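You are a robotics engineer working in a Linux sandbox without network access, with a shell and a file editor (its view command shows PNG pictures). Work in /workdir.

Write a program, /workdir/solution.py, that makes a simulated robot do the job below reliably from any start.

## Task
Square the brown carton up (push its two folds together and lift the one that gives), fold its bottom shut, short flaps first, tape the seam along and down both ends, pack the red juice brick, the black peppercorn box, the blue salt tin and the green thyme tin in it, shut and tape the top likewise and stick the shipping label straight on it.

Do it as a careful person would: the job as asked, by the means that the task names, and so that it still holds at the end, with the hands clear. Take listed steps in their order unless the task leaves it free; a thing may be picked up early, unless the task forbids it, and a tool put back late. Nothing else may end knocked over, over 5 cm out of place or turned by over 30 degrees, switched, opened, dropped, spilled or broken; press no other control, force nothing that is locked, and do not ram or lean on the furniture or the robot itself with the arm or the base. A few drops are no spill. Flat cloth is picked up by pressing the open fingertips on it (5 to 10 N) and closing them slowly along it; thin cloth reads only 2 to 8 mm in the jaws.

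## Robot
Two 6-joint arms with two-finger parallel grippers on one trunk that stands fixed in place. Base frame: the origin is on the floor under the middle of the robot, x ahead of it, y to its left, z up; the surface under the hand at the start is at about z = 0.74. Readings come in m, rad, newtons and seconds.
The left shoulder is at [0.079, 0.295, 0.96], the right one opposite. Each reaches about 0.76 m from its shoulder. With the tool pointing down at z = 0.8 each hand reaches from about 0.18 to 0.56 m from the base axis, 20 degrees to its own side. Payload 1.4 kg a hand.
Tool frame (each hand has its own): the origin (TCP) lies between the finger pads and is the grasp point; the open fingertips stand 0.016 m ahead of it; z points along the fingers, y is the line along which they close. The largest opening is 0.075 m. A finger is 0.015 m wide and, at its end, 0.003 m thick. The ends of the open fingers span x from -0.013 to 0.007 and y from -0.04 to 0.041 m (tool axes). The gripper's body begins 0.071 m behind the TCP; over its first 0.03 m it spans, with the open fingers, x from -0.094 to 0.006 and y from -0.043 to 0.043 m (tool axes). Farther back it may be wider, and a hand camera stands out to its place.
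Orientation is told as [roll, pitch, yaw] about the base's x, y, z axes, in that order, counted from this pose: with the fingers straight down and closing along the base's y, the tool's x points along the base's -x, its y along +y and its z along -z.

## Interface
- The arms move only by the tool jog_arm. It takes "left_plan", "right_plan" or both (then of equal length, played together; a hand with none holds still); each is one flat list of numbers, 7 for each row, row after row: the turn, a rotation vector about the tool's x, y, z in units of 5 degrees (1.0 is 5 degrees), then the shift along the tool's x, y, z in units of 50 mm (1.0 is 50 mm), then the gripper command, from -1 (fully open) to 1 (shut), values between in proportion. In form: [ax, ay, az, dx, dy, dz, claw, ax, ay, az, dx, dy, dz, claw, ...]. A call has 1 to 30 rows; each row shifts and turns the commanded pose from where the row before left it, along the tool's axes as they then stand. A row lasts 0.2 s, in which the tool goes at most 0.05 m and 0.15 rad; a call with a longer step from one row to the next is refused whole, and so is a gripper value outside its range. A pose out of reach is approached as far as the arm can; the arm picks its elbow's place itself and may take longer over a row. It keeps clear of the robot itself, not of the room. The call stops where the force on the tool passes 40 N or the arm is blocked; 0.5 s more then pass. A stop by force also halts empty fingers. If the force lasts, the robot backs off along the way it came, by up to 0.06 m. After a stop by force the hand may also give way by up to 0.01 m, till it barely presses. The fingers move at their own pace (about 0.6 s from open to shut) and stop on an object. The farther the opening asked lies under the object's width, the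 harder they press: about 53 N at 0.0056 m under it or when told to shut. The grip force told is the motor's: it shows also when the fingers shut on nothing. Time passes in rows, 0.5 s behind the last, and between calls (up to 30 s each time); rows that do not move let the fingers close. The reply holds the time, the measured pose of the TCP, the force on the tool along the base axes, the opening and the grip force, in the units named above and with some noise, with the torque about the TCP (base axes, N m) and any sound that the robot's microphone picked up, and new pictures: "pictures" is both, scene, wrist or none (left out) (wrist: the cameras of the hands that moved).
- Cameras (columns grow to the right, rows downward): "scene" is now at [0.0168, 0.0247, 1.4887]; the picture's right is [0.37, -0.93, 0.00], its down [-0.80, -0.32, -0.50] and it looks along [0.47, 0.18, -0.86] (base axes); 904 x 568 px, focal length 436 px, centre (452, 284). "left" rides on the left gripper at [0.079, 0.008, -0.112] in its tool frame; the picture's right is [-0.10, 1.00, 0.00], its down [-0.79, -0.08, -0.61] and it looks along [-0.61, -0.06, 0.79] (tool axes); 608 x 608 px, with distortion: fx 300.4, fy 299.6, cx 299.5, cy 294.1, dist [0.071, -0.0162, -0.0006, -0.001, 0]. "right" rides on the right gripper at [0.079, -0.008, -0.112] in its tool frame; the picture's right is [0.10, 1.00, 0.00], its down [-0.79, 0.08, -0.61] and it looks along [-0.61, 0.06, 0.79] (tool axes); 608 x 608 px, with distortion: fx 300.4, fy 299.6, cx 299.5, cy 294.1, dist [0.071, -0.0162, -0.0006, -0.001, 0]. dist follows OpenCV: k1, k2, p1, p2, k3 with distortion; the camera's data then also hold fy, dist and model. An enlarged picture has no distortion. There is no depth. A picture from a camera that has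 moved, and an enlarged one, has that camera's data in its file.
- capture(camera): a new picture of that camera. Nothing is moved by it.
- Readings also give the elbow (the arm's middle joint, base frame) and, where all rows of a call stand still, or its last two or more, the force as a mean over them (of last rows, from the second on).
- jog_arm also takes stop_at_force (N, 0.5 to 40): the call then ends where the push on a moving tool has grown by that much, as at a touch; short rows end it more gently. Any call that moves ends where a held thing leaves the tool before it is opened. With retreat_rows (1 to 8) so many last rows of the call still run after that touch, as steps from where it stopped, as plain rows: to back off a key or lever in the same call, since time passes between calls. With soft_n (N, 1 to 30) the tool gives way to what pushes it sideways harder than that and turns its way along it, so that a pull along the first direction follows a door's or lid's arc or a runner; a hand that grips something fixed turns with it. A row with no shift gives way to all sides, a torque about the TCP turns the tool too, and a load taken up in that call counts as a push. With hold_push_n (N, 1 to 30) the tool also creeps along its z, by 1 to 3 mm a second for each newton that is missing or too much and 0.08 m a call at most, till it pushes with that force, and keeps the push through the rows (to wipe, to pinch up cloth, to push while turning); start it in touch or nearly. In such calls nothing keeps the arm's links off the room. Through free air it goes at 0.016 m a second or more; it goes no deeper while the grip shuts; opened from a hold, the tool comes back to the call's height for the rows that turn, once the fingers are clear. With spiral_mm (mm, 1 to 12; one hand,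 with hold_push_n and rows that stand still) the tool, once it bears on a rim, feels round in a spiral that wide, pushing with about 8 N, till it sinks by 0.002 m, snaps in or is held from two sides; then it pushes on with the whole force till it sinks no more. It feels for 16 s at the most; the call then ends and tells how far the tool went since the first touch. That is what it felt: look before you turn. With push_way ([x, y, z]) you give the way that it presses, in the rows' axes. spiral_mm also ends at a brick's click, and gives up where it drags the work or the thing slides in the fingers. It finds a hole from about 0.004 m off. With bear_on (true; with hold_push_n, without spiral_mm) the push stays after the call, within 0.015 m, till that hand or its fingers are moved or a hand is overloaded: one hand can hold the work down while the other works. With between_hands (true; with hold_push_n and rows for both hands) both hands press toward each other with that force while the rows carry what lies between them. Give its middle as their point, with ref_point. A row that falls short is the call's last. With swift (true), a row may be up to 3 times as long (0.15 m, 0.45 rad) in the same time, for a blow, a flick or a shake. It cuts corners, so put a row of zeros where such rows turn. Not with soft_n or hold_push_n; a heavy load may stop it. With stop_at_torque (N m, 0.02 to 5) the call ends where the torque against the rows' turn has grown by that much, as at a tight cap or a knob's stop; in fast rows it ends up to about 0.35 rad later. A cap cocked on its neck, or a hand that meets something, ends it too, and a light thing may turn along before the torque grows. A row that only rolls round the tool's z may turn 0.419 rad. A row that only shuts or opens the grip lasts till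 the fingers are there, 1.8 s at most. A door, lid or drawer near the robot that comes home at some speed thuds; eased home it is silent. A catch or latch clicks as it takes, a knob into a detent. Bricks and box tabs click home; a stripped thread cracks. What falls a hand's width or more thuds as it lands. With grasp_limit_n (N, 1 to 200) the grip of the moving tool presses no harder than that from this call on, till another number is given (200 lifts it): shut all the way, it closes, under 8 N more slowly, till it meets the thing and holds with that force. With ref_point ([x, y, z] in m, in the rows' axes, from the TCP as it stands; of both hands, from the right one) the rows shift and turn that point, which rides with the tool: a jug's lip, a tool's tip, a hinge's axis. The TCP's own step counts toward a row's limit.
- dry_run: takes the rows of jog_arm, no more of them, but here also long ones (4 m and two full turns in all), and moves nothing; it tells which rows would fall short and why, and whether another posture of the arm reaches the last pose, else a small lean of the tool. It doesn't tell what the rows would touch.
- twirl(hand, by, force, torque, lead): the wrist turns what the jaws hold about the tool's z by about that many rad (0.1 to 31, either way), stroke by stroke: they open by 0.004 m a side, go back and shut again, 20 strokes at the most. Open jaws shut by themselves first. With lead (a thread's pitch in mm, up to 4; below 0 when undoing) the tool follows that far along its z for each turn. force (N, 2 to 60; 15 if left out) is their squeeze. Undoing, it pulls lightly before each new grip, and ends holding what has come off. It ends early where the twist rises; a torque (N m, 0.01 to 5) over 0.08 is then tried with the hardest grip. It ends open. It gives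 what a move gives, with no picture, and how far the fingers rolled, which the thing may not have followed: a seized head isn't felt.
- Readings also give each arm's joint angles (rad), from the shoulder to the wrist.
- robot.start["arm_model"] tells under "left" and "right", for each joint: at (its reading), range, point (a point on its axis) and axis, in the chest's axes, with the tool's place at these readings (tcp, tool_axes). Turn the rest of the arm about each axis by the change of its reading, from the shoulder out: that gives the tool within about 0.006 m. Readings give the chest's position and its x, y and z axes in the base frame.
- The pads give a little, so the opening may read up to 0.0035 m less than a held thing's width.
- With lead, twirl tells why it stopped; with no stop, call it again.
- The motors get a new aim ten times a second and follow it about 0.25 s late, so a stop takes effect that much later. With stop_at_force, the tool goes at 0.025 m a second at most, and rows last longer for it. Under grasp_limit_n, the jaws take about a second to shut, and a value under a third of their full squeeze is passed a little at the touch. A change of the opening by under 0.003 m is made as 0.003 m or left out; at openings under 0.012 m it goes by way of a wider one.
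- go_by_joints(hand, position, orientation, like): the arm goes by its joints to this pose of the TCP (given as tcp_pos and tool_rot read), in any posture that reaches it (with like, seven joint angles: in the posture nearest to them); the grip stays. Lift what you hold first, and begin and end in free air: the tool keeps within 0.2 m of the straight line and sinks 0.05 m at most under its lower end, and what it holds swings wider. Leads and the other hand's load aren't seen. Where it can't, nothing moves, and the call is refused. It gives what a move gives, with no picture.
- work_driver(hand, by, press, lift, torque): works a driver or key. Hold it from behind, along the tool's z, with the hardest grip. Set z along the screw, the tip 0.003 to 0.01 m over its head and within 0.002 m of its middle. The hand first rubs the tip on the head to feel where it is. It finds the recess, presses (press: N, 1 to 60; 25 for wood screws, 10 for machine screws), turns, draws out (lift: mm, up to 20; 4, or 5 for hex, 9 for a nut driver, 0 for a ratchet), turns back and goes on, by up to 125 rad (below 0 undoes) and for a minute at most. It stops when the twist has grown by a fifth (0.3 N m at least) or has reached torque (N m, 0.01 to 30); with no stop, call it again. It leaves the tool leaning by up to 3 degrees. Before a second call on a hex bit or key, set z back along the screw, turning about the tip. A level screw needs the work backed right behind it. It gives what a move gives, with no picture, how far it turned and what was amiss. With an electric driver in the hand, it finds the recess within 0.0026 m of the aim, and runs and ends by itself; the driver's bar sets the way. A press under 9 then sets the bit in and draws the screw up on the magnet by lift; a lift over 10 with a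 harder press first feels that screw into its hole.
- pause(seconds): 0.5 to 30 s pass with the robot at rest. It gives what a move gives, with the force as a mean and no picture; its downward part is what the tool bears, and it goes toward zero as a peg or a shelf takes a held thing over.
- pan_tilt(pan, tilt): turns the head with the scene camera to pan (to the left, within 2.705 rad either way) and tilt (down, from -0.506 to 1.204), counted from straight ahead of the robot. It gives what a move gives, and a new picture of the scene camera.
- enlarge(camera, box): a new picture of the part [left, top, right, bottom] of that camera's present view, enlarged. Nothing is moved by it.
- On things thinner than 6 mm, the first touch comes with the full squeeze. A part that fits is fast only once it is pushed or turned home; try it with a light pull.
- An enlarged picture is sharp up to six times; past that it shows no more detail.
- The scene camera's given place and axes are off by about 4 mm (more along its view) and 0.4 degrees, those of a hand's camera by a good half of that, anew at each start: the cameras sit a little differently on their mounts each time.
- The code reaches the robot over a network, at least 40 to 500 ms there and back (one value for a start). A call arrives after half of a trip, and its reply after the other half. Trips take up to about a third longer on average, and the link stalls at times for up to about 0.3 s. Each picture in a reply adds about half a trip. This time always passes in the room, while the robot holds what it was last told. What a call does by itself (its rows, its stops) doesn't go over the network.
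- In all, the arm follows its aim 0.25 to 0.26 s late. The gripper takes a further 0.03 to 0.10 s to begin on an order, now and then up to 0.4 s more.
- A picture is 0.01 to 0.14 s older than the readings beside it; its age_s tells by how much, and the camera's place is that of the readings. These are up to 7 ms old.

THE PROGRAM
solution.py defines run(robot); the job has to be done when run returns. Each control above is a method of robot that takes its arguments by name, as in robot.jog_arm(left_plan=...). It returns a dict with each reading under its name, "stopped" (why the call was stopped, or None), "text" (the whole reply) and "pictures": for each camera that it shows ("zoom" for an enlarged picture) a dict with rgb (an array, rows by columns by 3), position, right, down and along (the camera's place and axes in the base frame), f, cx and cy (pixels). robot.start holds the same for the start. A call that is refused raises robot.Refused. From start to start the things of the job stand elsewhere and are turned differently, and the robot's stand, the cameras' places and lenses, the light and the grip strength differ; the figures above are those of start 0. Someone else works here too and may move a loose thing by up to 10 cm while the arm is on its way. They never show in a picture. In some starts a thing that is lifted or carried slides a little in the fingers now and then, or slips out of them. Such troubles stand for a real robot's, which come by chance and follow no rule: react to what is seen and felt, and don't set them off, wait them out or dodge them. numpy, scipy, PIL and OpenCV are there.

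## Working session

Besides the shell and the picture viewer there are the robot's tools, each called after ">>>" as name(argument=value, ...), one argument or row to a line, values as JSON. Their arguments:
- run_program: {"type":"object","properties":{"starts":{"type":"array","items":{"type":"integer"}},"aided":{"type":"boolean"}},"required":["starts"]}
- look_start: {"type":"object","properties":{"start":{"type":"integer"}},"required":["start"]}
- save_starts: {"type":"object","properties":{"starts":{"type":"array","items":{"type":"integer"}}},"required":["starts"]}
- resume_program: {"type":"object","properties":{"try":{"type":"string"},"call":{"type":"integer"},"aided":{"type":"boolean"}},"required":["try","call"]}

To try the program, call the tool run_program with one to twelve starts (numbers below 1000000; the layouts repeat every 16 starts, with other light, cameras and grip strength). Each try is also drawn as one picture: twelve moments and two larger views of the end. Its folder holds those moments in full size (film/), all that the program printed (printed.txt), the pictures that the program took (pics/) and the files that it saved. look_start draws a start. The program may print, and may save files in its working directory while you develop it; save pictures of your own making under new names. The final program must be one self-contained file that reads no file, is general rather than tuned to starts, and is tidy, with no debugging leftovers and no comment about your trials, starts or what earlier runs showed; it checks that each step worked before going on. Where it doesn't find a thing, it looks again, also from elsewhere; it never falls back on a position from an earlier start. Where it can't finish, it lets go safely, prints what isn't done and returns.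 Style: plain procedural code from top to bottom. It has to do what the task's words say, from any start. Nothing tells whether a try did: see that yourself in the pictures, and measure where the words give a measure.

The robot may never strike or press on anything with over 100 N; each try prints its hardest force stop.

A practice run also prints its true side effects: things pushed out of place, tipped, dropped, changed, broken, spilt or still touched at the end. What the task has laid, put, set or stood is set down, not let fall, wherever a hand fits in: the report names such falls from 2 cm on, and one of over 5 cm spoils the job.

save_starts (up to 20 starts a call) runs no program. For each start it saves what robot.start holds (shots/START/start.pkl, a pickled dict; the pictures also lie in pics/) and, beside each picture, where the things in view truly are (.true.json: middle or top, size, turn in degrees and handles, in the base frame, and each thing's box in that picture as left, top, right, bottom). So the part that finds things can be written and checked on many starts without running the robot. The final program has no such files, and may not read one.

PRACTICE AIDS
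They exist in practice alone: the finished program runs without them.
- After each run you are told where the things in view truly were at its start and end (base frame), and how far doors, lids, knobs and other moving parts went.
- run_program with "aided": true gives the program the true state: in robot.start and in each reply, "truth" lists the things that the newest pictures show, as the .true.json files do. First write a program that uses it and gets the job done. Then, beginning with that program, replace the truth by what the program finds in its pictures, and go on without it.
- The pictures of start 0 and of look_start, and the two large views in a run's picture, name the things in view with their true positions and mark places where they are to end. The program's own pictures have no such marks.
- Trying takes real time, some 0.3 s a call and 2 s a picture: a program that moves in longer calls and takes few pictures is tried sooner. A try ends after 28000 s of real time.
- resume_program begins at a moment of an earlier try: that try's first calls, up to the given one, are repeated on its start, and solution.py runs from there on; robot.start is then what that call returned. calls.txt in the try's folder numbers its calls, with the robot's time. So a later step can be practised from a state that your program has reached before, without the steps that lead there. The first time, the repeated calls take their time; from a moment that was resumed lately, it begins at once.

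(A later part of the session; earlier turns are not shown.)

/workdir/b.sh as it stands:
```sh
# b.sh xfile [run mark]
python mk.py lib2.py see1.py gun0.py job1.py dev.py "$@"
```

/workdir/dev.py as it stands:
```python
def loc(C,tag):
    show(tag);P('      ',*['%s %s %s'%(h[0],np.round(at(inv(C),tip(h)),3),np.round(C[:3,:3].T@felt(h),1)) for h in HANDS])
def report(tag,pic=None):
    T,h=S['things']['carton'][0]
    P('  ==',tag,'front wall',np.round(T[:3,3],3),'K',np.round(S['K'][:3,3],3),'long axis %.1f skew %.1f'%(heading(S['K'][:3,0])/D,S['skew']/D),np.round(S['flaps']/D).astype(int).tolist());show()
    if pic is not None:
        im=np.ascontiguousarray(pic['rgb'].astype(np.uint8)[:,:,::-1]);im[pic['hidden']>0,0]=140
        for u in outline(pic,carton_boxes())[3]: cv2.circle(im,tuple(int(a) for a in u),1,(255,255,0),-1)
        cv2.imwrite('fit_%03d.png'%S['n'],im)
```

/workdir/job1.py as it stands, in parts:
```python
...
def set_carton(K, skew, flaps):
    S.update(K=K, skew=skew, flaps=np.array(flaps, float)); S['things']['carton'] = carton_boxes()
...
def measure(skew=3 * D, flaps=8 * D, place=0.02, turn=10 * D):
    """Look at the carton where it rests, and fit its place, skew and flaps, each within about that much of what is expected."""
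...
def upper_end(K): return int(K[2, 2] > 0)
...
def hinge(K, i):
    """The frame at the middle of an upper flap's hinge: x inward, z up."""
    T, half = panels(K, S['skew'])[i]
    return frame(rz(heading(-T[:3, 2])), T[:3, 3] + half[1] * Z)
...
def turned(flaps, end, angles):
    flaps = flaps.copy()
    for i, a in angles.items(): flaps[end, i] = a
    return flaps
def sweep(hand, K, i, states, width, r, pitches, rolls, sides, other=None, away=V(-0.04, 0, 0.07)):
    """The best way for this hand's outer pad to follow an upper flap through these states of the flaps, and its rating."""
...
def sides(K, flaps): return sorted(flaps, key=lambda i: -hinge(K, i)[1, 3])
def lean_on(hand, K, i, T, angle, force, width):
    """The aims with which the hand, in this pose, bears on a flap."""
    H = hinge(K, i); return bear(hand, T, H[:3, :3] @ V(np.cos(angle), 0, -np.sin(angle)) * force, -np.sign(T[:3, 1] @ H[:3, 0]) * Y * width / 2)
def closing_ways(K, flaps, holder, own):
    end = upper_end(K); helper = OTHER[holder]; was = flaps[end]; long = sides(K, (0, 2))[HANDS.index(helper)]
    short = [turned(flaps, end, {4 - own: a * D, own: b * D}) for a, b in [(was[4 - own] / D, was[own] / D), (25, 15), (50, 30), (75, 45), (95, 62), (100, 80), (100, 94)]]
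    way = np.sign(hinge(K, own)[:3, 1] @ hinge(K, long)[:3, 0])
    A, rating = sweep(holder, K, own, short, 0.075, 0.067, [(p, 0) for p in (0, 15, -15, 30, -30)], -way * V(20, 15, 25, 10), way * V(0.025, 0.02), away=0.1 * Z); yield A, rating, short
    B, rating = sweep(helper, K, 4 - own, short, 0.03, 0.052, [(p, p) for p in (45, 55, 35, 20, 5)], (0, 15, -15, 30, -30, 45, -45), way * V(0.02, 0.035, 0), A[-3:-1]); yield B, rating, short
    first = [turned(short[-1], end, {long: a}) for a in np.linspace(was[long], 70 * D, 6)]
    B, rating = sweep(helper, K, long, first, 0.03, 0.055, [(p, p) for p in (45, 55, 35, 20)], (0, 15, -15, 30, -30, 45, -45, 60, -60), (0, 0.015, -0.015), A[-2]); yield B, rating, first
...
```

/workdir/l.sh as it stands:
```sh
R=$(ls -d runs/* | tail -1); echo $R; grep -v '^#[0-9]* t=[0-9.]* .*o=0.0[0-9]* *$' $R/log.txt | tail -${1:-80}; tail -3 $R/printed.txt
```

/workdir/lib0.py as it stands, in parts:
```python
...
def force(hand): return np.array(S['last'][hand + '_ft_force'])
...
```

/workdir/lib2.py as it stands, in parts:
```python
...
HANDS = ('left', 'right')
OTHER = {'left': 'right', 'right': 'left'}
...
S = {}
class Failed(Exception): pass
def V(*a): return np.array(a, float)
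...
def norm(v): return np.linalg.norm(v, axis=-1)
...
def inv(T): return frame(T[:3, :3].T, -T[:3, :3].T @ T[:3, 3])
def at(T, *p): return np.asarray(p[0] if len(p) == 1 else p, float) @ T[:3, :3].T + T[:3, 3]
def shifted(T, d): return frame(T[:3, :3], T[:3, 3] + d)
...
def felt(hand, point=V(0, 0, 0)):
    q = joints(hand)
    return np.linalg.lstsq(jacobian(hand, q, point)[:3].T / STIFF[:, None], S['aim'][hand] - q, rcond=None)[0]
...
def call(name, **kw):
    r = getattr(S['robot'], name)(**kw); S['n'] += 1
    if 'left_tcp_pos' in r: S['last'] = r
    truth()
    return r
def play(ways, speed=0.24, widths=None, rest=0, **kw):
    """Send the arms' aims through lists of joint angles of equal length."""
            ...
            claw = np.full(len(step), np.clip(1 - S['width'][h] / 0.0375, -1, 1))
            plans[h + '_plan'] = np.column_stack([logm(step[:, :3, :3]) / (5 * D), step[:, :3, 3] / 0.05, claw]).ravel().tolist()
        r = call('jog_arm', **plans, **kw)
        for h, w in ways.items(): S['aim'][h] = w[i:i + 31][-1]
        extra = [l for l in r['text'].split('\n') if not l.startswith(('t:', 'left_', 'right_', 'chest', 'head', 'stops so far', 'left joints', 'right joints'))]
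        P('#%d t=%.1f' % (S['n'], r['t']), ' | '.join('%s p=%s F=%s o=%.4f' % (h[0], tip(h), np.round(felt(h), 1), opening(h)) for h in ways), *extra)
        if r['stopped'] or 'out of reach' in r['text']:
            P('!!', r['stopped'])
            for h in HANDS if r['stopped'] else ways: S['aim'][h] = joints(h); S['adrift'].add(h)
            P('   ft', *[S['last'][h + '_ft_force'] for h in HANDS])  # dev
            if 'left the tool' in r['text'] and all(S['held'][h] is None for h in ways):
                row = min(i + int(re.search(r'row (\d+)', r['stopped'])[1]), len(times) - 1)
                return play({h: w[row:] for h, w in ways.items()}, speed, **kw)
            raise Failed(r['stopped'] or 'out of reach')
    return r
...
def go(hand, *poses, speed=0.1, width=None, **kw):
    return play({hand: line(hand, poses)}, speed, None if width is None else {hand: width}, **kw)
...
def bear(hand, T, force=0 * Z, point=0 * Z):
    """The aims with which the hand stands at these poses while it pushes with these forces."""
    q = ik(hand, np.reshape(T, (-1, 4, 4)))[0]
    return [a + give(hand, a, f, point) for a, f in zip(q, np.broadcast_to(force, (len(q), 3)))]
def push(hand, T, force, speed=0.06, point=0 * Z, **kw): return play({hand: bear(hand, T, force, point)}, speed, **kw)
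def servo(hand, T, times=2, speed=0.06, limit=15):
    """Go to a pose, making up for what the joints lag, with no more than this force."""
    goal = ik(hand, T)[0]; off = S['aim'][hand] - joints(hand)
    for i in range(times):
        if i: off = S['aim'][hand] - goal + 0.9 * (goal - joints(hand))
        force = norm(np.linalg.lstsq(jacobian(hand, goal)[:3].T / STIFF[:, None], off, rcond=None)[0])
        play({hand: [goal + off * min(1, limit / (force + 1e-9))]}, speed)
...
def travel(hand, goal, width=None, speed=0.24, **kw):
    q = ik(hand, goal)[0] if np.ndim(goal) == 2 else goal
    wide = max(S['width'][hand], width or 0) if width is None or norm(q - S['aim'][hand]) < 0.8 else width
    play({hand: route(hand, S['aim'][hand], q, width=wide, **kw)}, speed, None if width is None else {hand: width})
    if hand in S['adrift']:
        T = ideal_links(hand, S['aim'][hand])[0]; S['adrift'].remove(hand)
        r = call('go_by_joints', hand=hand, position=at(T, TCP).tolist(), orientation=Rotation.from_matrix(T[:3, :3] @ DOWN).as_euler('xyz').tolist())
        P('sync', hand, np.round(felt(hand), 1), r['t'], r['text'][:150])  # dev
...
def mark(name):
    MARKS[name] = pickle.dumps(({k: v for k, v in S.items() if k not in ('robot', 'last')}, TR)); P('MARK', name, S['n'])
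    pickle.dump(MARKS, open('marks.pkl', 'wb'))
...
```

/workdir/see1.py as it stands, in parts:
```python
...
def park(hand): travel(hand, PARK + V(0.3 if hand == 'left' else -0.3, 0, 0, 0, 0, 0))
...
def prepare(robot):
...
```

>>> resume_program(
  try="040_start6",
  call=135,
  aided=true,
)

```text
start 6: the program ran to its end; ended at 285 s after 50 calls; force stops 0; side effects: none; picture: runs/053_start6/film.png
truly, at the start (base frame, m): brown carton middle [0.505, 0.1, 0.742], turned -90.0 degrees; red juice brick middle [0.398, 0.269, 0.758], turned 2.0 degrees; brown carton inside top [0.458, 0.1, 0.818], turned -90.0 degrees; black peppercorn box middle [0.41, 0.37, 0.755], turned 0.0 degrees; blue salt tin middle [0.594, 0.443, 0.76], turned -133.0 degrees; green thyme tin middle [0.488, 0.39, 0.759], turned -179.0 degrees; shipping label middle [0.65, 0.3, 0.815], turned -90.0 degrees; brown carton back bottom flap middle [0.414, -0.05, 0.751], turned to 0.0 degrees (shut 90.0, open 0.0); brown carton front bottom flap middle [0.414, 0.1, 0.742], turned to 0.0 degrees (shut 90.0, open 0.0); brown carton left bottom flap middle [0.418, 0.13, 0.748], turned to 0.0 degrees (shut 90.0, open 0.0); brown carton right bottom flap middle [0.418, -0.08, 0.744], turned to -0.0 degrees (shut 90.0, open 0.0); brown carton back wall middle [0.505, -0.05, 0.751], turned to 178.0 degrees (shut 90.0, open 0.0); brown carton left wall middle [0.505, 0.13, 0.748], turned to 2.0 degrees (shut 90.0, open 0.0); brown carton back top flap middle [0.596, -0.05, 0.751], turned to 0.0 degrees (shut 90.0, open 0.0); brown carton left top flap middle [0.592, 0.13, 0.748], turned to 0.0 degrees (shut 90.0, open 0.0); brown carton front top flap middle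 [0.596, 0.1, 0.742], turned to 0.0 degrees (shut 90.0, open 0.0)
truly, at the end (base frame, m): brown carton middle [0.413, -0.08, 0.869], turned -15.0 degrees; red juice brick middle [0.398, 0.269, 0.758], turned 2.0 degrees; brown carton inside top [0.432, -0.006, 0.916], turned -15.0 degrees; black peppercorn box middle [0.41, 0.37, 0.755], turned 0.0 degrees; blue salt tin middle [0.594, 0.443, 0.76], turned -133.0 degrees; green thyme tin middle [0.488, 0.39, 0.759], turned -179.0 degrees; shipping label middle [0.65, 0.3, 0.815], turned -90.0 degrees; brown carton front bottom flap middle [0.413, -0.08, 0.96], turned to -0.4 degrees (shut 90.0, open 0.0); brown carton back bottom flap middle [0.467, 0.09, 0.952], turned to -39.7 degrees (shut 90.0, open 0.0); purple shallot pot middle [0.4, -0.47, 0.76], turned 90.0 degrees; brown carton left bottom flap middle [0.333, 0.02, 0.956], turned to -0.8 degrees (shut 90.0, open 0.0); green chives pot middle [0.4, -0.545, 0.76], turned 90.0 degrees; blue thyme pot middle [0.475, -0.47, 0.76], turned 90.0 degrees
truly, parts that move: brown carton back bottom flap turns from 90 (shut) to 0 (open) degrees: 0 at the start, -69.3 to 0 on the way, -39.7 at the end; brown carton front bottom flap turns from 90 (shut) to 0 (open) degrees: 0 at the start, -0.5 to 0.1 on the way, -0.4 at the end; brown carton left bottom flap turns from 90 (shut) to 0 (open) degrees: 0 at the start, -0.8 to 6 on the way, -0.8 at the end; brown carton right bottom flap turns from 90 (shut) to 0 (open) degrees: -0 at the start, -0.5 to 89.6 on the way, 50.1 at the end; brown carton back wall turns from 90 (shut) to 0 (open) degrees: 178 at the start, 88.3 to 178 on the way, 93.7 at the end; brown carton left wall turns from 90 (shut) to 0 (open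) degrees: 2 at the start, 2 to 91.7 on the way, 86.3 at the end; brown carton back top flap turns from 90 (shut) to 0 (open) degrees: 0 at the start, -0.7 to 4.9 on the way, 0.8 at the end; brown carton left top flap turns from 90 (shut) to 0 (open) degrees: 0 at the start, 0 to 0 on the way, 0 at the end
```

```bash
cd /workdir && sh l.sh 200 | sed -n '/measured/,$p' | cut -c1-200
```

```text
  == measured 0.91 front wall [ 0.398 -0.071  0.869] K [ 0.429 -0.     0.869] long axis 163.8 skew 82.3 [[0, -1, -43, -1], [1, -1, 0, 0]]
   T  ([0.396, -0.071, 0.869], -16.0, 90) bbf:-42
MARK standing 155
  chose right [(-15, 0), np.float64(-25.0), np.float64(0.025), 90] 0.008 {}
  chose left [(45, 45), 0, np.float64(0.035), 90] 0.008 {}
  chose left [(55, 55), 15, 0, -90] 0.0001 {'arm': ((0.0), 6)}
   T fold ([0.397, -0.071, 0.869], -16.0, 90) bbf:-42 lw:82 rw:82
       l [ 0.093  0.034 -0.116] [-1.6 -0.3  0.9] r [-0.073 -0.021 -0.101] [ 0.3 -0.3 -1.6]
   T fold ([0.386, -0.067, 0.869], -17.0, 90) bbf:-42 lbf:5 lw:69 rbf:10 rw:69
       l [ 0.075  0.033 -0.102] [-2.5 -0.7  1. ] r [-0.058 -0.019 -0.101] [ 3.1 -0.1 -1.5]
   T fold ([0.389, -0.072, 0.869], -19.0, 90) bbf:-42 lbf:6 lw:66 rbf:32 rw:66
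       l [ 0.06   0.028 -0.1  ] [-10.8  -0.6   9.3] r [-0.044 -0.017 -0.093] [ 5.6  0.2 -0.9]
   T fold ([0.403, -0.08, 0.869], -19.0, 90) bbf:-42 lbf:5 lw:65 rbf:55 rw:65
       l [ 0.044  0.024 -0.1  ] [-13.5  -0.4  14.9] r [-0.032 -0.016 -0.085] [5.3 0.6 0. ]
   T fold ([0.408, -0.082, 0.869], -19.0, 90) bbf:-42 lbf:5 lw:67 rbf:59 rw:67
       l [ 0.042  0.025 -0.095] [-18.1  -0.2  19.8] r [-0.031 -0.017 -0.081] [5.7 1.5 3. ]
   T fold ([0.41, -0.082, 0.869], -19.0, 90) bbf:-43 lbf:5 lw:68 rbf:61 rw:68
       l [ 0.041  0.027 -0.094] [-19.   -0.3  20.9] r [-0.032 -0.015 -0.078] [4.8 3.4 7.7]
   T fold ([0.412, -0.081, 0.869], -19.0, 90) bbf:-44 lbf:5 lw:68 rbf:62 rw:68
       l [ 0.04   0.029 -0.094] [-18.3  -0.5  20.5] r [-0.033 -0.015 -0.076] [ 3.5  5.3 11.9]
   T held ([0.417, -0.079, 0.869], -18.0, 90) bbf:-46 btf:5 lw:74 rbf:68 rw:74
       l [ 0.08   0.035 -0.118] [ 2.6 -1.  -1.5] r [-0.027 -0.014 -0.07 ] [ 2.3  4.1 15. ]
   T long ([0.42, -0.073, 0.869], -21.0, 90) bbf:-44 lw:78 rbf:72 rw:78
       l [-0.011  0.109 -0.101] [-0.2 -0.7 -0.6] r [-0.026 -0.014 -0.065] [ 2.6  3.5 13.7]
   T long ([0.42, -0.075, 0.869], -22.0, 90) bbf:-31 lw:80 rbf:73 rw:80
       l [-0.009  0.097 -0.108] [-1.1 -4.4 -1. ] r [-0.025 -0.018 -0.065] [ 2.6  4.2 14.1]
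   T long ([0.414, -0.09, 0.868], -21.0, 90) bbf:-31 ftf:11 lw:80 rbf:73 rw:80
       l [-0.006  0.079 -0.108] [-2.7 -8.1 -0.5] r [-0.023 -0.033 -0.063] [ 2.4  6.2 15.7]
   T long ([0.411, -0.102, 0.867], -18.0, 89) bbf:-31 ftf:15 lw:80 rbf:75 rw:80
       l [-0.004  0.058 -0.095] [-3.  -8.2  0. ] r [-0.021 -0.042 -0.061] [ 2.2  7.3 16.3]
   T long ([0.412, -0.105, 0.867], -16.0, 89) bbf:-32 ftf:14 lw:81 rbf:76 rw:81
       l [-0.007  0.045 -0.076] [-1.9 -7.1  1. ] r [-0.019 -0.043 -0.059] [ 2.2  7.3 16.1]
   T long ([0.414, -0.106, 0.868], -13.0, 90) bbf:-40 ftf:11 lw:81 rbf:77 rw:81
       l [-0.009  0.038 -0.059] [-1.7 -7.1  2.3] r [-0.019 -0.042 -0.059] [ 2.1  6.9 15.8]
#178 t=275.3 r p=[ 0.4159 -0.0245  0.9287] F=[-9.4 -9.1 29.9] o=0.0744 stopped in row 3 (left hand): the held thing left the tool; the commanded pose is now the measured one
!! stopped in row 3 (left hand): the held thing left the tool; the commanded pose is now the measured one
   ft [-0.9, -0.2, -0.2] [1.0, 0.2, 0.4]
sync left [-0.6  0.1 -0.2] 280.7 t: 280.7
left_tcp_pos: [0.3099, 0.3786, 1.1583]
left_tool_rot: [-0.007, -0.756, 0.309]
left_ft_force: [0.8, 2.2, 3.2]
left_moment: [0.03, -0.05, -0.05
sync right [ 0.5 -0.3 -0.5] 284.7 t: 284.7
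left_tcp_pos: [0.3099, 0.3784, 1.1582]
left_tool_rot: [-0.007, -0.754, 0.307]
left_ft_force: [1.3, 2.0, 3.1]
left_moment: [-0.01, -0.08, -0.0
  == measured 0.63 front wall [ 0.415 -0.081  0.869] K [ 0.439 -0.008  0.869] long axis 165.4 skew 86.3 [[-1, 75, 33, 82], [1, -1, 1, 0]]
   T  ([0.413, -0.08, 0.869], -15.0, 90) bbf:-40
MARK short 185
```

```bash
cd /workdir
python - <<'E'
s=open('job1.py').read()
a=s.index('def closing_ways')
s=s[:a]+'''def states(flaps, end, which, *rows): return [turned(flaps, end, dict(zip(which, np.array(row) * D))) for row in rows]
def follow(K, jobs, steps):
    """Let each hand lead its flap through these states; a job is the flap, the way, the jaws' opening and the force."""
    end = upper_end(K)
    for k, f in enumerate(steps):
        play({hand: lean_on(hand, K, i, W[k + 1], f[end, i], min(force, 1 + 2 * k), width) for hand, (i, W, width, force) in jobs.items()}, 0.07)
        loc(K, 'fold')  # dev
        if max(norm(felt(hand)) for hand in jobs) > 16: raise Failed('a flap is stuck')
def ends(K): return sorted((1, 3), key=lambda i: hinge(K, i)[0, 3])
ROLLS = (0, 15, -15, 30, -30, 45, -45)
def crease_ways(K, flaps):
    end = upper_end(K); near, far = ends(K); side = (1 - 2 * end) * 0.09 * (np.pi / 2 - S['skew'])
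    steps = [turned(flaps, end, {i: flaps[end, i] + t * (95 * D - flaps[end, i]) for i in (near, far)}) for t in np.linspace(0, 1, 6)]
    R, rating = sweep('right', K, far, steps, 0.03, 0.058, [(p, q) for p in (15, 0, -15, -30) for q in (15, 0)], ROLLS, [side]); yield R, rating, steps
    L, rating = sweep('left', K, near, steps, 0.03, 0.058, [(p, p) for p in (40, 50, 30)], ROLLS, [side], R[-3:-1]); yield L, rating, steps
def crease_short_flaps():
    """Push both short flaps in at once, which also holds the carton square."""
    K = S['K']; end = upper_end(K); near, far = ends(K); (R, _, steps), (L, _, _) = crease_ways(K, S['flaps'])
    travel('right', R[0], 0.03); travel('left', L[0], 0.03)
    follow(K, {'left': (near, L, 0.03, 5), 'right': (far, R, 0.03, 5)}, steps)
    play({'left': bear('left', L[[-3, -4, -1]]), 'right': bear('right', R[[-3, -4, -1]])}, 0.08)
    set_carton(K, 87 * D, turned(steps[-1], end, {near: 48 * D, far: 48 * D}))
def locking_ways(K, flaps):
    end = upper_end(K); near, far = ends(K); long = sides(K, (0, 2))[0]; a, b = flaps[end, [near, far]] / D
    steps = states(flaps, end, (near, far), (a, b), (65, b + 3), (85, b + 10), (100, 68), (100, 82), (100, 94))
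    way = np.sign(hinge(K, far)[:3, 1] @ hinge(K, long)[:3, 0])
    R, rating = sweep('right', K, far, steps, 0.075, 0.067, [(p, 0) for p in (0, -15)], -way * V(20, 25, 15, 10), [way * 0.025], away=0.1 * Z); yield R, rating, steps
    L, rating = sweep('left', K, near, steps, 0.03, 0.05, [(p, p) for p in (45, 55, 35)], ROLLS, way * V(0.012, 0.022), R[-3:-1]); yield L, rating, steps
    steps = [turned(steps[-1], end, {long: a}) for a in np.linspace(flaps[end, long], 75 * D, 7)]
    L, rating = sweep('left', K, long, steps, 0.035, 0.055, [(p, p) for p in (45, 55, 35, 20)], ROLLS, (0, 0.015, -0.015), R[-2]); yield L, rating, steps
def lock_short_flaps():
    """Hold both short flaps down with the right hand's open fingers, and fold a long flap over them."""
    K = S['K']; end = upper_end(K); near, far = ends(K); long = sides(K, (0, 2))[0]
    (R, _, short), (L, _, _), (M, _, first) = locking_ways(K, S['flaps'])
    travel('right', R[0], 0.075); travel('left', L[0], 0.03); servo('right', shifted(R[1], hinge(K, far)[:3, :3] @ V(-0.008, 0, 0.008)))
    follow(K, {'left': (near, L, 0.03, 6), 'right': (far, R, 0.075, 4)}, short)
    push('right', R[-2], -9 * Z); go('left', L[-1]); set_carton(K, S['skew'], first[0])
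    loc(K, 'held')  # dev
    call('capture', camera='right')  # dev
    travel('left', M[0], 0.035); follow(K, {'left': (long, M, 0.035, 5)}, first)
    go('left', M[-3], M[-1]); go('right', R[-1])
    set_carton(K, S['skew'], turned(short[-1], end, {long: 35 * D, near: 86 * D, far: 86 * D}))
'''
open('job1.py','w').write(s)
s=open('lib2.py').read()
s=s.replace('''            for h in HANDS if r['stopped'] else ways: S['aim'][h]''','''            bearing = {h: [S['aim'][h]] for h in HANDS if h not in ways and norm(felt(h)) > 3}
            for h in HANDS if r['stopped'] else ways: S['aim'][h]''').replace('''                return play({h: w[row:]''','''                if bearing: play(bearing)
                return play({h: w[row:]''')
open('lib2.py','w').write(s)
E
cat > x8.py <<'E'
def run(robot):
    st=prepare(robot)
    if st=='standing':
        K=S['K'];print([at(inv(K),at(hinge(K,i),0,0.09*(np.pi/2-S['skew']),0)) for i in (1,3)])
        crease_short_flaps();park('left');park('right');measure(flaps=10*D);mark('creased');st='creased'
    if st=='creased':
        lock_short_flaps();park('left');park('right');measure(flaps=15*D);mark('locked')
E
sh b.sh x8.py 053_start6 standing; time python mock.py 6 2>&1 | sed 's/np.float64//g'; grep -E 'chose|move|UNREA' log.txt | tail -5
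```

```text
runs/053_start6 call 155
[array([ 0.1051,  0.0122, -0.049 ]), array([-0.1051, -0.0122, -0.049 ])]
Traceback (most recent call last):
  File "/workdir/mock.py", line 34, in <module>
    G['run'](Mock())
    ~~~~~~~~^^^^^^^^
  File "<string>", line 685, in run
  File "<string>", line 649, in crease_short_flaps
  File "<string>", line 637, in follow
sol.Failed: a flap is stuck
  chose right [(-15, 0), -30, np.float64(0.01207804408083569), 90] 0.008 {}
  chose left [(30, 30), 0, np.float64(0.01207804408083569), -90] 0.008 {}
real	0m0.535s
user	0m0.659s
sys	0m0.072s
```

```bash
cd /workdir && sed -i "s/side = (1 - 2 \* end) \* 0.09/side = (2 * end - 1) * 0.09/" job1.py && sed -i "s/^G\['run'\](Mock())/G['felt']=lambda *a,**k:np.zeros(3);G['joints']=lambda h:G['S']['aim'][h] if 'aim' in G['S'] else G['ideal_joints'](h,G['reading'](h))[0]\nG['run'](Mock())/" mock.py && sh b.sh x8.py 053_start6 standing; time python mock.py 6 2>&1 | sed 's/np.float64//g'; grep -E 'chose|move|UNREA' log.txt | tail -5
```

```text
runs/053_start6 call 155
[array([ 0.1051,  0.0122, -0.049 ]), array([-0.1051, -0.0122, -0.049 ])]
  chose right [(0, 15), -45, np.float64(-0.01207804408083569), 90] 0.0078 {'carton': ((0.008), 6)}
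  chose left [(40, 40), 0, np.float64(-0.01207804408083569), -90] 0.008 {}
  chose right [(0, 0), np.float64(-25.0), np.float64(0.025), 90] 0.008 {}
  chose left [(45, 45), 0, np.float64(0.012), -90] 0.008 {}
  chose left [(55, 55), 15, 0, -90] 0.0052 {'arm': ((0.005), 7)}
real	0m0.991s
user	0m1.136s
sys	0m0.060s
```

>>> resume_program(
  try="053_start6",
  call=155,
  aided=true,
)

```text
start 6: the program ran to its end; ended at 303 s after 40 calls; force stops 0; side effects: none; picture: runs/054_start6/film.png
truly, at the start (base frame, m): brown carton middle [0.505, 0.1, 0.742], turned -90.0 degrees; red juice brick middle [0.398, 0.269, 0.758], turned 2.0 degrees; brown carton inside top [0.458, 0.1, 0.818], turned -90.0 degrees; black peppercorn box middle [0.41, 0.37, 0.755], turned 0.0 degrees; blue salt tin middle [0.594, 0.443, 0.76], turned -133.0 degrees; green thyme tin middle [0.488, 0.39, 0.759], turned -179.0 degrees; shipping label middle [0.65, 0.3, 0.815], turned -90.0 degrees; brown carton back bottom flap middle [0.414, -0.05, 0.751], turned to 0.0 degrees (shut 90.0, open 0.0); brown carton front bottom flap middle [0.414, 0.1, 0.742], turned to 0.0 degrees (shut 90.0, open 0.0); brown carton left bottom flap middle [0.418, 0.13, 0.748], turned to 0.0 degrees (shut 90.0, open 0.0); brown carton right bottom flap middle [0.418, -0.08, 0.744], turned to -0.0 degrees (shut 90.0, open 0.0); brown carton back wall middle [0.505, -0.05, 0.751], turned to 178.0 degrees (shut 90.0, open 0.0); brown carton left wall middle [0.505, 0.13, 0.748], turned to 2.0 degrees (shut 90.0, open 0.0); brown carton back top flap middle [0.596, -0.05, 0.751], turned to 0.0 degrees (shut 90.0, open 0.0); brown carton left top flap middle [0.592, 0.13,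 0.748], turned to 0.0 degrees (shut 90.0, open 0.0); brown carton front top flap middle [0.596, 0.1, 0.742], turned to 0.0 degrees (shut 90.0, open 0.0)
truly, at the end (base frame, m): brown carton middle [0.376, -0.103, 0.869], turned -11.0 degrees; red juice brick middle [0.398, 0.269, 0.758], turned 2.0 degrees; brown carton inside top [0.391, -0.028, 0.916], turned -11.0 degrees; black peppercorn box middle [0.41, 0.37, 0.755], turned 0.0 degrees; blue salt tin middle [0.594, 0.443, 0.76], turned -133.0 degrees; green thyme tin middle [0.488, 0.39, 0.759], turned -179.0 degrees; shipping label middle [0.65, 0.3, 0.815], turned -90.0 degrees; brown carton front bottom flap middle [0.376, -0.104, 0.96], turned to -1.3 degrees (shut 90.0, open 0.0); brown carton back bottom flap middle [0.417, 0.064, 0.956], turned to -28.3 degrees (shut 90.0, open 0.0); purple shallot pot middle [0.4, -0.47, 0.76], turned 90.0 degrees; brown carton left bottom flap middle [0.324, -0.016, 0.932], turned to 69.5 degrees (shut 90.0, open 0.0); brown carton right bottom flap middle [0.465, -0.041, 0.933], turned to 67.3 degrees (shut 90.0, open 0.0); blue thyme pot middle [0.475, -0.47, 0.76], turned 90.0 degrees; green chives pot middle [0.4, -0.545, 0.76], turned 90.0 degrees
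truly, parts that move: brown carton back bottom flap turns from 90 (shut) to 0 (open) degrees: 0 at the start, -45.7 to 0 on the way, -28.3 at the end; brown carton front bottom flap turns from 90 (shut) to 0 (open) degrees: 0 at the start, -3.7 to 0.1 on the way, -1.3 at the end; brown carton left bottom flap turns from 90 (shut) to 0 (open) degrees: 0 at the start, 0 to 121.5 on the way, 69.5 at the end; brown carton right bottom flap turns from 90 (shut) to 0 (open) degrees: -0 at the start, -0.5 to 114.5 on the way, 67.3 at the end; brown carton back wall turns from 90 (shut) to 0 (open) degrees: 178 at the start, 87.5 to 178 on the way, 92.9 at the end; brown carton left wall turns from 90 (shut) to 0 (open) degrees: 2 at the start, 2 to 92.5 on the way, 87.1 at the end; brown carton back top flap turns from 90 (shut) to 0 (open) degrees: 0 at the start, -0.3 to 0.7 on the way, 0.6 at the end; brown carton left top flap turns from 90 (shut) to 0 (open) degrees: 0 at the start, 0 to 0 on the way, 0 at the end
[array([ 0.1051,  0.0122, -0.049 ]), array([-0.1051, -0.0122, -0.049 ])]
```

```bash
cd /workdir && sh l.sh 200 | cut -c1-200
```

```text
runs/054_start6
  chose right [(0, 15), -45, np.float64(-0.01207804408083569), 90] 0.0078 {'carton': ((0.008), 6)}
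  chose left [(40, 40), 0, np.float64(-0.01207804408083569), -90] 0.008 {}
   T fold ([0.382, -0.064, 0.869], -16.0, 90) bbf:-42 lbf:8 lw:82 rbf:8 rw:82
       l [ 0.106 -0.014 -0.114] [-2.1 -0.6  0.8] r [-0.103  0.013 -0.106] [ 1.1  0.1 -0.4]
   T fold ([0.381, -0.065, 0.869], -16.0, 90) bbf:-42 lbf:24 lw:81 rbf:17 rw:81
       l [ 0.09  -0.017 -0.11 ] [-5.1 -1.   1.9] r [-0.091  0.014 -0.103] [ 4.3 -0.4 -0.1]
   T fold ([0.383, -0.066, 0.869], -16.0, 90) bbf:-42 fbf:-4 lbf:46 lw:83 rbf:44 rw:83
       l [ 0.073 -0.019 -0.098] [-5.4 -0.6  3. ] r [-0.068  0.016 -0.09 ] [ 5.  -0.1  1.1]
   T fold ([0.389, -0.07, 0.869], -15.0, 90) bbf:-42 fbf:-2 lbf:64 lw:86 rbf:72 rw:86
       l [ 0.059 -0.02  -0.084] [-4.1 -0.8  4.1] r [-0.04   0.018 -0.074] [ 2.  -0.2  2.2]
   T fold ([0.392, -0.071, 0.869], -15.0, 90) bbf:-42 lbf:80 lw:87 rbf:85 rw:87
       l [ 0.053 -0.019 -0.069] [-5.3 -2.1  7.2] r [-0.037  0.017 -0.06 ] [1.7 0.7 3.5]
   T fold ([0.393, -0.071, 0.869], -15.0, 90) bbf:-42 lbf:109 lw:87 rbf:99 rw:87
       l [ 0.054 -0.018 -0.043] [-2.8 -1.2  5.8] r [-0.039  0.018 -0.051] [0.8 1.9 5.4]
  == measured 0.81 front wall [ 0.395 -0.071  0.869] K [0.418 0.002 0.869] long axis 165.0 skew 87.4 [[-2, 51, -43, 48], [1, -1, 1, 0]]
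   T  ([0.393, -0.071, 0.869], -15.0, 90) bbf:-42 lbf:57
MARK creased 168
  chose right [(0, 0), np.float64(-20.0), np.float64(0.025), 90] 0.008 {}
  chose left [(45, 45), 0, np.float64(0.012), -90] 0.008 {}
  chose left [(55, 55), 15, 0, -90] -0.0003 {'arm': ((-0.0), 6)}
   T fold ([0.393, -0.071, 0.869], -15.0, 90) bbf:-42 lbf:57 lw:88 rbf:54 rw:88
       l [ 0.063  0.014 -0.087] [-1.4 -0.8  1.1] r [-0.017 -0.023 -0.089] [ 0.3 -0.  -1. ]
   T fold ([0.392, -0.073, 0.869], -16.0, 90) bbf:-42 lbf:68 lw:87 rbf:63 rw:87
       l [ 0.056  0.013 -0.076] [-2.8 -1.2  3.2] r [-0.011 -0.025 -0.082] [ 1.2  0.3 -0.4]
   T fold ([0.393, -0.075, 0.869], -17.0, 90) bbf:-42 lbf:96 lw:87 rbf:73 rw:87
       l [ 0.053  0.011 -0.058] [-1.7 -0.9  4.8] r [-0.005 -0.026 -0.074] [1.5 0.2 0.1]
   T fold ([0.393, -0.074, 0.869], -17.0, 90) bbf:-42 lbf:120 lw:87 rbf:82 rw:87
       l [ 0.057  0.012 -0.042] [-2.4 -1.4  6.9] r [-0.003 -0.025 -0.063] [1.3 0.3 0.2]
   T fold ([0.393, -0.074, 0.869], -17.0, 90) bbf:-42 lbf:120 lw:87 rbf:93 rw:87
       l [ 0.057  0.012 -0.042] [-2.4 -1.4  6.9] r [-0.002 -0.025 -0.05 ] [1.1 0.3 1.1]
   T fold ([0.393, -0.074, 0.869], -17.0, 90) bbf:-42 lbf:121 lw:87 rbf:102 rw:87
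       l [ 0.057  0.012 -0.042] [-2.3 -1.3  6.9] r [-0.003 -0.026 -0.04 ] [0.5 0.7 2.4]
   T held ([0.393, -0.072, 0.869], -16.0, 90) bbf:-42 lbf:103 lw:92 rbf:108 rw:92
       l [ 0.087  0.011 -0.117] [ 2.2  1.6 -2.3] r [ 0.001 -0.028 -0.033] [0.4 0.3 5.3]
   T fold ([0.393, -0.072, 0.869], -16.0, 90) bbf:-42 lbf:104 lw:92 rbf:108 rw:92
       l [-0.004  0.106 -0.104] [-0.4 -0.4 -0.7] r [ 0.001 -0.029 -0.033] [0.4 0.3 5.3]
   T fold ([0.392, -0.074, 0.869], -16.0, 89) bbf:-26 lbf:104 lw:92 rbf:108 rw:92
       l [-0.003  0.087 -0.116] [-0.4 -1.6 -1. ] r [ 0.001 -0.031 -0.033] [0.5 0.7 5.4]
   T fold ([0.39, -0.08, 0.869], -15.0, 87) bbf:-14 lbf:106 lw:92 rbf:110 rw:92
       l [-0.002  0.066 -0.127] [ 0.3 -3.2  0.4] r [ 0.002 -0.037 -0.032] [0.7 1.7 5.7]
   T fold ([0.388, -0.088, 0.868], -13.0, 83) bbf:-14 lbf:103 lw:92 rbf:112 rw:92
       l [-0.     0.048 -0.117] [-0.4 -2.8  0.7] r [ 0.002 -0.042 -0.031] [0.7 2.4 5.9]
   T fold ([0.385, -0.095, 0.867], -14.0, 84) bbf:-14 ftf:9 lbf:101 lw:92 rbf:112 rw:92
       l [-0.002  0.041 -0.111] [-1.6 -6.1  3.3] r [ 0.001 -0.047 -0.03 ] [1.  2.9 5.7]
   T fold ([0.375, -0.113, 0.869], -13.0, 90) bbf:-16 lbf:91 lw:90 rbf:112 rw:90
       l [-0.     0.029 -0.088] [-0.8 -4.6  2.5] r [ 0.003 -0.047 -0.03 ] [0.7 3.  5.8]
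   T fold ([0.375, -0.115, 0.869], -13.0, 90) bbf:-28 lbf:89 lw:90 rbf:112 rw:90
       l [ 0.     0.023 -0.069] [-1.3 -4.1  2.7] r [ 0.003 -0.045 -0.03 ] [0.7 2.6 5.6]
  == measured 0.44 front wall [ 0.392 -0.049  0.869] K [0.41  0.026 0.869] long axis 168.7 skew 87.3 [[-54, 86, 17, 80], [1, 15, 1, -16]]
   T  ([0.376, -0.103, 0.869], -11.0, 90) bbf:-28 lbf:70 rbf:67
MARK locked 195
[array([ 0.1051,  0.0122, -0.049 ]), array([-0.1051, -0.0122, -0.049 ])]
```

```bash
cd /workdir && python - <<'E'
s=open('job1.py').read()
s=s.replace('''def follow(K, jobs, steps):''','''def follow(K, jobs, steps, hold=None):''')
s=s.replace('''        play({hand: lean_on(hand, K, i, W[k + 1], f[end, i], min(force, 1 + 2 * k), width) for hand, (i, W, width, force) in jobs.items()}, 0.07)
''','''        aims = {}
        for hand, (i, W, width, force) in jobs.items():
            H = hinge(K, i); F = H[:3, :3] @ V(np.cos(f[end, i]), 0, -np.sin(f[end, i])) * min(force, 1 + 2 * k)
            aims[hand] = bear(hand, W[k + 1], F, -np.sign(W[k + 1][:3, 1] @ H[:3, 0]) * Y * width / 2)
            if hold is not None: aims[OTHER[hand]] = bear(OTHER[hand], hold, -F * V(1, 1, 0) - 7 * Z)
        play(aims, 0.07)
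''')
a=s.index('def lean_on');b=s.index('def states')
s=s[:a]+s[b:]
s=s.replace("follow(K, {'left': (long, M, 0.035, 5)}, first)","follow(K, {'left': (long, M, 0.035, 5)}, first, R[-2])").replace("push('right', R[-2], -9 * Z)","push('right', R[-2], -7 * Z)")
s=s.replace("(65, b + 3), (85, b + 10), (100, 68), (100, 82), (100, 94))","(65, b + 3), (80, b + 10), (92, 68), (92, 82), (92, 92))").replace("{'left': (near, L, 0.03, 6), 'right': (far, R, 0.075, 4)}","{'left': (near, L, 0.03, 5), 'right': (far, R, 0.075, 3)}").replace('t * (95 * D - flaps','t * (85 * D - flaps')
open('job1.py','w').write(s)
E
sh b.sh x8.py 054_start6 creased; time python mock.py 6 2>&1 | sed 's/np.float64//g'; grep -E 'chose|move|UNREA' log.txt | tail -5
```

```text
runs/054_start6 call 168
  chose right [(0, 0), np.float64(-20.0), np.float64(0.025), 90] 0.008 {}
  chose left [(45, 45), 0, np.float64(0.012), -90] 0.008 {}
  chose left [(55, 55), 15, 0, -90] 0.0007 {'arm': ((0.001), 6)}
real	0m1.007s
user	0m1.111s
sys	0m0.088s
```

>>> resume_program(
  try="054_start6",
  call=168,
  aided=true,
)

```text
start 6: the program ran to its end; ended at 302 s after 27 calls; force stops 0; side effects: none; picture: runs/055_start6/film.png
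truly, at the start (base frame, m): brown carton middle [0.505, 0.1, 0.742], turned -90.0 degrees; red juice brick middle [0.398, 0.269, 0.758], turned 2.0 degrees; brown carton inside top [0.458, 0.1, 0.818], turned -90.0 degrees; black peppercorn box middle [0.41, 0.37, 0.755], turned 0.0 degrees; blue salt tin middle [0.594, 0.443, 0.76], turned -133.0 degrees; green thyme tin middle [0.488, 0.39, 0.759], turned -179.0 degrees; shipping label middle [0.65, 0.3, 0.815], turned -90.0 degrees; brown carton back bottom flap middle [0.414, -0.05, 0.751], turned to 0.0 degrees (shut 90.0, open 0.0); brown carton front bottom flap middle [0.414, 0.1, 0.742], turned to 0.0 degrees (shut 90.0, open 0.0); brown carton left bottom flap middle [0.418, 0.13, 0.748], turned to 0.0 degrees (shut 90.0, open 0.0); brown carton right bottom flap middle [0.418, -0.08, 0.744], turned to -0.0 degrees (shut 90.0, open 0.0); brown carton back wall middle [0.505, -0.05, 0.751], turned to 178.0 degrees (shut 90.0, open 0.0); brown carton left wall middle [0.505, 0.13, 0.748], turned to 2.0 degrees (shut 90.0, open 0.0); brown carton back top flap middle [0.596, -0.05, 0.751], turned to 0.0 degrees (shut 90.0, open 0.0); brown carton left top flap middle [0.592, 0.13, 0.748], turned to 0.0 degrees (shut 90.0, open 0.0); brown carton front top flap middle [0.596, 0.1, 0.742], turned to 0.0 degrees (shut 90.0, open 0.0)
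truly, at the end (base frame, m): brown carton middle [0.387, -0.07, 0.869], turned -15.0 degrees; red juice brick middle [0.398, 0.269, 0.758], turned 2.0 degrees; brown carton inside top [0.407, 0.004, 0.916], turned -15.0 degrees; black peppercorn box middle [0.41, 0.37, 0.755], turned 0.0 degrees; blue salt tin middle [0.594, 0.443, 0.76], turned -133.0 degrees; green thyme tin middle [0.488, 0.39, 0.759], turned -179.0 degrees; shipping label middle [0.65, 0.3, 0.815], turned -90.0 degrees; brown carton front bottom flap middle [0.387, -0.071, 0.96], turned to -1.5 degrees (shut 90.0, open 0.0); brown carton back bottom flap middle [0.429, 0.063, 0.958], turned to 21.0 degrees (shut 90.0, open 0.0); purple shallot pot middle [0.4, -0.47, 0.76], turned 90.0 degrees; brown carton left bottom flap middle [0.342, 0.019, 0.927], turned to 76.0 degrees (shut 90.0, open 0.0); blue thyme pot middle [0.475, -0.47, 0.76], turned 90.0 degrees; green chives pot middle [0.4, -0.545, 0.76], turned 90.0 degrees; brown carton back wall middle [0.433, 0.076, 0.869], turned to 92.6 degrees (shut 90.0, open 0.0)
truly, parts that move: brown carton back bottom flap turns from 90 (shut) to 0 (open) degrees: 0 at the start, -41.5 to 65.7 on the way, 21 at the end; brown carton front bottom flap turns from 90 (shut) to 0 (open) degrees: 0 at the start, -3.7 to 0.1 on the way, -1.5 at the end; brown carton left bottom flap turns from 90 (shut) to 0 (open) degrees: 0 at the start, 0 to 109.2 on the way, 76 at the end; brown carton right bottom flap turns from 90 (shut) to 0 (open) degrees: -0 at the start, -0.5 to 102.8 on the way, 88 at the end; brown carton back wall turns from 90 (shut) to 0 (open) degrees: 178 at the start, 91.1 to 178 on the way, 92.6 at the end; brown carton left wall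 turns from 90 (shut) to 0 (open) degrees: 2 at the start, 2 to 88.9 on the way, 87.4 at the end; brown carton back top flap turns from 90 (shut) to 0 (open) degrees: 0 at the start, -0.3 to 1 on the way, 1 at the end; brown carton left top flap turns from 90 (shut) to 0 (open) degrees: 0 at the start, 0 to 0 on the way, 0 at the end
```

```bash
cd /workdir && sh l.sh 200 | cut -c1-200
```

```text
runs/055_start6
  chose right [(0, 0), np.float64(-20.0), np.float64(0.025), 90] 0.008 {}
  chose left [(45, 45), 0, np.float64(0.012), -90] 0.008 {}
  chose left [(55, 55), 15, 0, -90] 0.0007 {'arm': ((0.001), 6)}
   T fold ([0.393, -0.071, 0.869], -15.0, 90) bbf:-42 lbf:57 lw:87 rbf:53 rw:87
       l [ 0.062  0.013 -0.088] [-1.9 -0.9  1.3] r [-0.018 -0.023 -0.09 ] [ 0.3  0.1 -0.7]
   T fold ([0.391, -0.071, 0.869], -15.0, 90) bbf:-42 lbf:69 lw:87 rbf:64 rw:87
       l [ 0.056  0.012 -0.077] [-2.9 -1.   3.2] r [-0.011 -0.023 -0.081] [ 1.1 -0.3 -0.9]
   T fold ([0.391, -0.072, 0.869], -16.0, 90) bbf:-42 lbf:88 lw:87 rbf:70 rw:87
       l [ 0.053  0.012 -0.063] [-3.2 -1.1  5.4] r [-0.008 -0.025 -0.075] [ 0.9 -0.2 -0.4]
   T fold ([0.391, -0.072, 0.869], -16.0, 90) bbf:-42 lbf:105 lw:87 rbf:78 rw:87
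       l [ 0.054  0.012 -0.051] [-2.4 -0.9  5.5] r [-0.005 -0.024 -0.067] [1.  0.3 0.4]
   T fold ([0.391, -0.072, 0.869], -16.0, 90) bbf:-42 lbf:105 lw:87 rbf:91 rw:87
       l [ 0.054  0.012 -0.051] [-2.4 -1.   5.5] r [-0.003 -0.024 -0.052] [0.9 0.4 0.8]
   T fold ([0.391, -0.072, 0.869], -16.0, 90) bbf:-42 lbf:105 lw:87 rbf:99 rw:87
       l [ 0.054  0.012 -0.051] [-2.5 -1.   5.5] r [-0.004 -0.024 -0.043] [0.5 0.4 1.6]
   T held ([0.392, -0.072, 0.869], -15.0, 90) bbf:-42 lbf:95 lw:89 rbf:102 rw:89
       l [ 0.086  0.011 -0.123] [ 2.3  1.2 -2.3] r [-0.003 -0.025 -0.039] [0.5 0.  4.2]
   T fold ([0.391, -0.071, 0.869], -16.0, 90) bbf:-42 lbf:95 lw:89 rbf:103 rw:89
       l [-0.004  0.106 -0.103] [-0.6 -0.3 -0.8] r [-0.003 -0.025 -0.039] [0.6 0.7 4.1]
   T fold ([0.392, -0.071, 0.869], -15.0, 90) bbf:-24 lbf:95 lw:89 rbf:103 rw:89
       l [-0.002  0.089 -0.115] [-0.6 -2.1 -1. ] r [-0.003 -0.024 -0.039] [0.6 2.6 4. ]
   T fold ([0.391, -0.07, 0.869], -15.0, 90) bbf:3 lbf:89 lw:89 rbf:103 rw:89
       l [-0.     0.067 -0.122] [-0.6 -3.4 -0.4] r [-0.003 -0.018 -0.04 ] [0.7 4.  3.9]
   T fold ([0.391, -0.07, 0.869], -15.0, 90) bbf:24 lbf:88 lw:88 rbf:102 rw:88
       l [ 0.     0.048 -0.119] [-0.6 -3.   1.1] r [-0.004 -0.018 -0.04 ] [0.7 3.6 3.7]
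   T fold ([0.391, -0.07, 0.869], -15.0, 90) bbf:40 lbf:88 lw:88 rbf:102 rw:88
       l [-0.     0.034 -0.111] [-1.1 -4.   2.7] r [-0.004 -0.018 -0.04 ] [0.8 2.9 3.7]
   T fold ([0.391, -0.072, 0.869], -15.0, 90) bbf:50 lbf:89 lw:88 rbf:102 rw:88
       l [-0.001  0.027 -0.103] [-1.7 -5.3  6.1] r [-0.004 -0.02  -0.039] [0.7 2.  3.7]
   T fold ([0.39, -0.074, 0.869], -15.0, 90) bbf:66 ftf:3 lbf:88 lw:88 rbf:103 rw:88
       l [-0.002  0.019 -0.09 ] [-1.6 -4.4  7.3] r [-0.004 -0.023 -0.039] [0.7 0.9 3.9]
  == measured 0.78 front wall [ 0.389 -0.071  0.869] K [0.412 0.002 0.869] long axis 165.3 skew 87.3 [[-2, 71, 20, 88], [0, -2, 0, -20]]
   T  ([0.387, -0.07, 0.869], -15.0, 90) bbf:21 lbf:76
MARK locked 195
```

```bash
cd /workdir
grep -l "put(" x*.py; sed -n '/^def run/,$p' runs/019_start6/solution.py 2>/dev/null | head -40; ls runs/019_start6 | head; grep -n "take(\|put(" x*.py | cut -c1-260
```

```text
x5.py
def run(robot):
    st=prepare(robot)
    if st=='calibrated':
        G0=true_frame('red tape gun')
        take(G0,grip_frame(0,0));put(frame(rz(88*D),G0[:3,3]+V(-0.12,-0.04,0)));park('right');snap()
        G=true_frame('red tape gun') if abs(TR['red tape gun']['yaw']-88)<30 else frame(rz(88*D),G0[:3,3]+V(-0.12,-0.04,0));take(G,grip_frame(1,15*D));snap();mark('gun')
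    c=TR['brown carton']['centre'];psi=170*D;b=20
    r0=V(c[0]+0.08,c[1]-0.1,0.751+0.012);H=lambda r,b:gun_at(r,psi,b*D)@S['grip'];pt=at(inv(S['grip']),ROLLER);t=level(psi)
    travel('right',H(r0+0.06*Z,b),speed=0.15);servo('right',H(r0+0.03*Z,b));gun('above');zoom('scene',r0+0.08*Z,110)
    travel('left',frame(aim_axes(50*D,-90*D,0),V(c[0]+0.02,c[1]+0.12,0.81)),0.075);look('left')
    go('right',H(r0-0.005*Z,b),speed=0.04);gun('touch');push('right',H(r0,b),-6*Z,point=pt);gun('press');look('left')
    for s in (0.02,0.05,0.08,0.11,0.14):
        push('right',H(r0+s*t,b),-6*Z+2*t,point=pt);gun(s);show()
    look('left');zoom('scene',r0+0.1*t,110);mark('laid')
    for b in (10,0,-10,-20,-30):
        push('right',H(r0+0.14*t+0.004*Z*(b<-15),b),-4*Z+4*t,point=pt);gun(b);look('left')
    go('right',H(r0+0.2*t+0.05*Z,-20),speed=0.05);gun('off');look('left');zoom('scene',r0+0.1*t,110);show()
calls.txt
film
film.png
log.txt
marks.pkl
pics
printed.txt
solution.py
x5.py:9:def take(G,grip):
x5.py:13:def put(G):
x5.py:19:        take(G0,grip_frame(0,0));put(frame(rz(88*D),G0[:3,3]+V(-0.12,-0.04,0)));park('right');snap()
x5.py:20:        G=true_frame('red tape gun') if abs(TR['red tape gun']['yaw']-88)<30 else frame(rz(88*D),G0[:3,3]+V(-0.12,-0.04,0));take(G,grip_frame(1,15*D));snap();mark('gun')
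```

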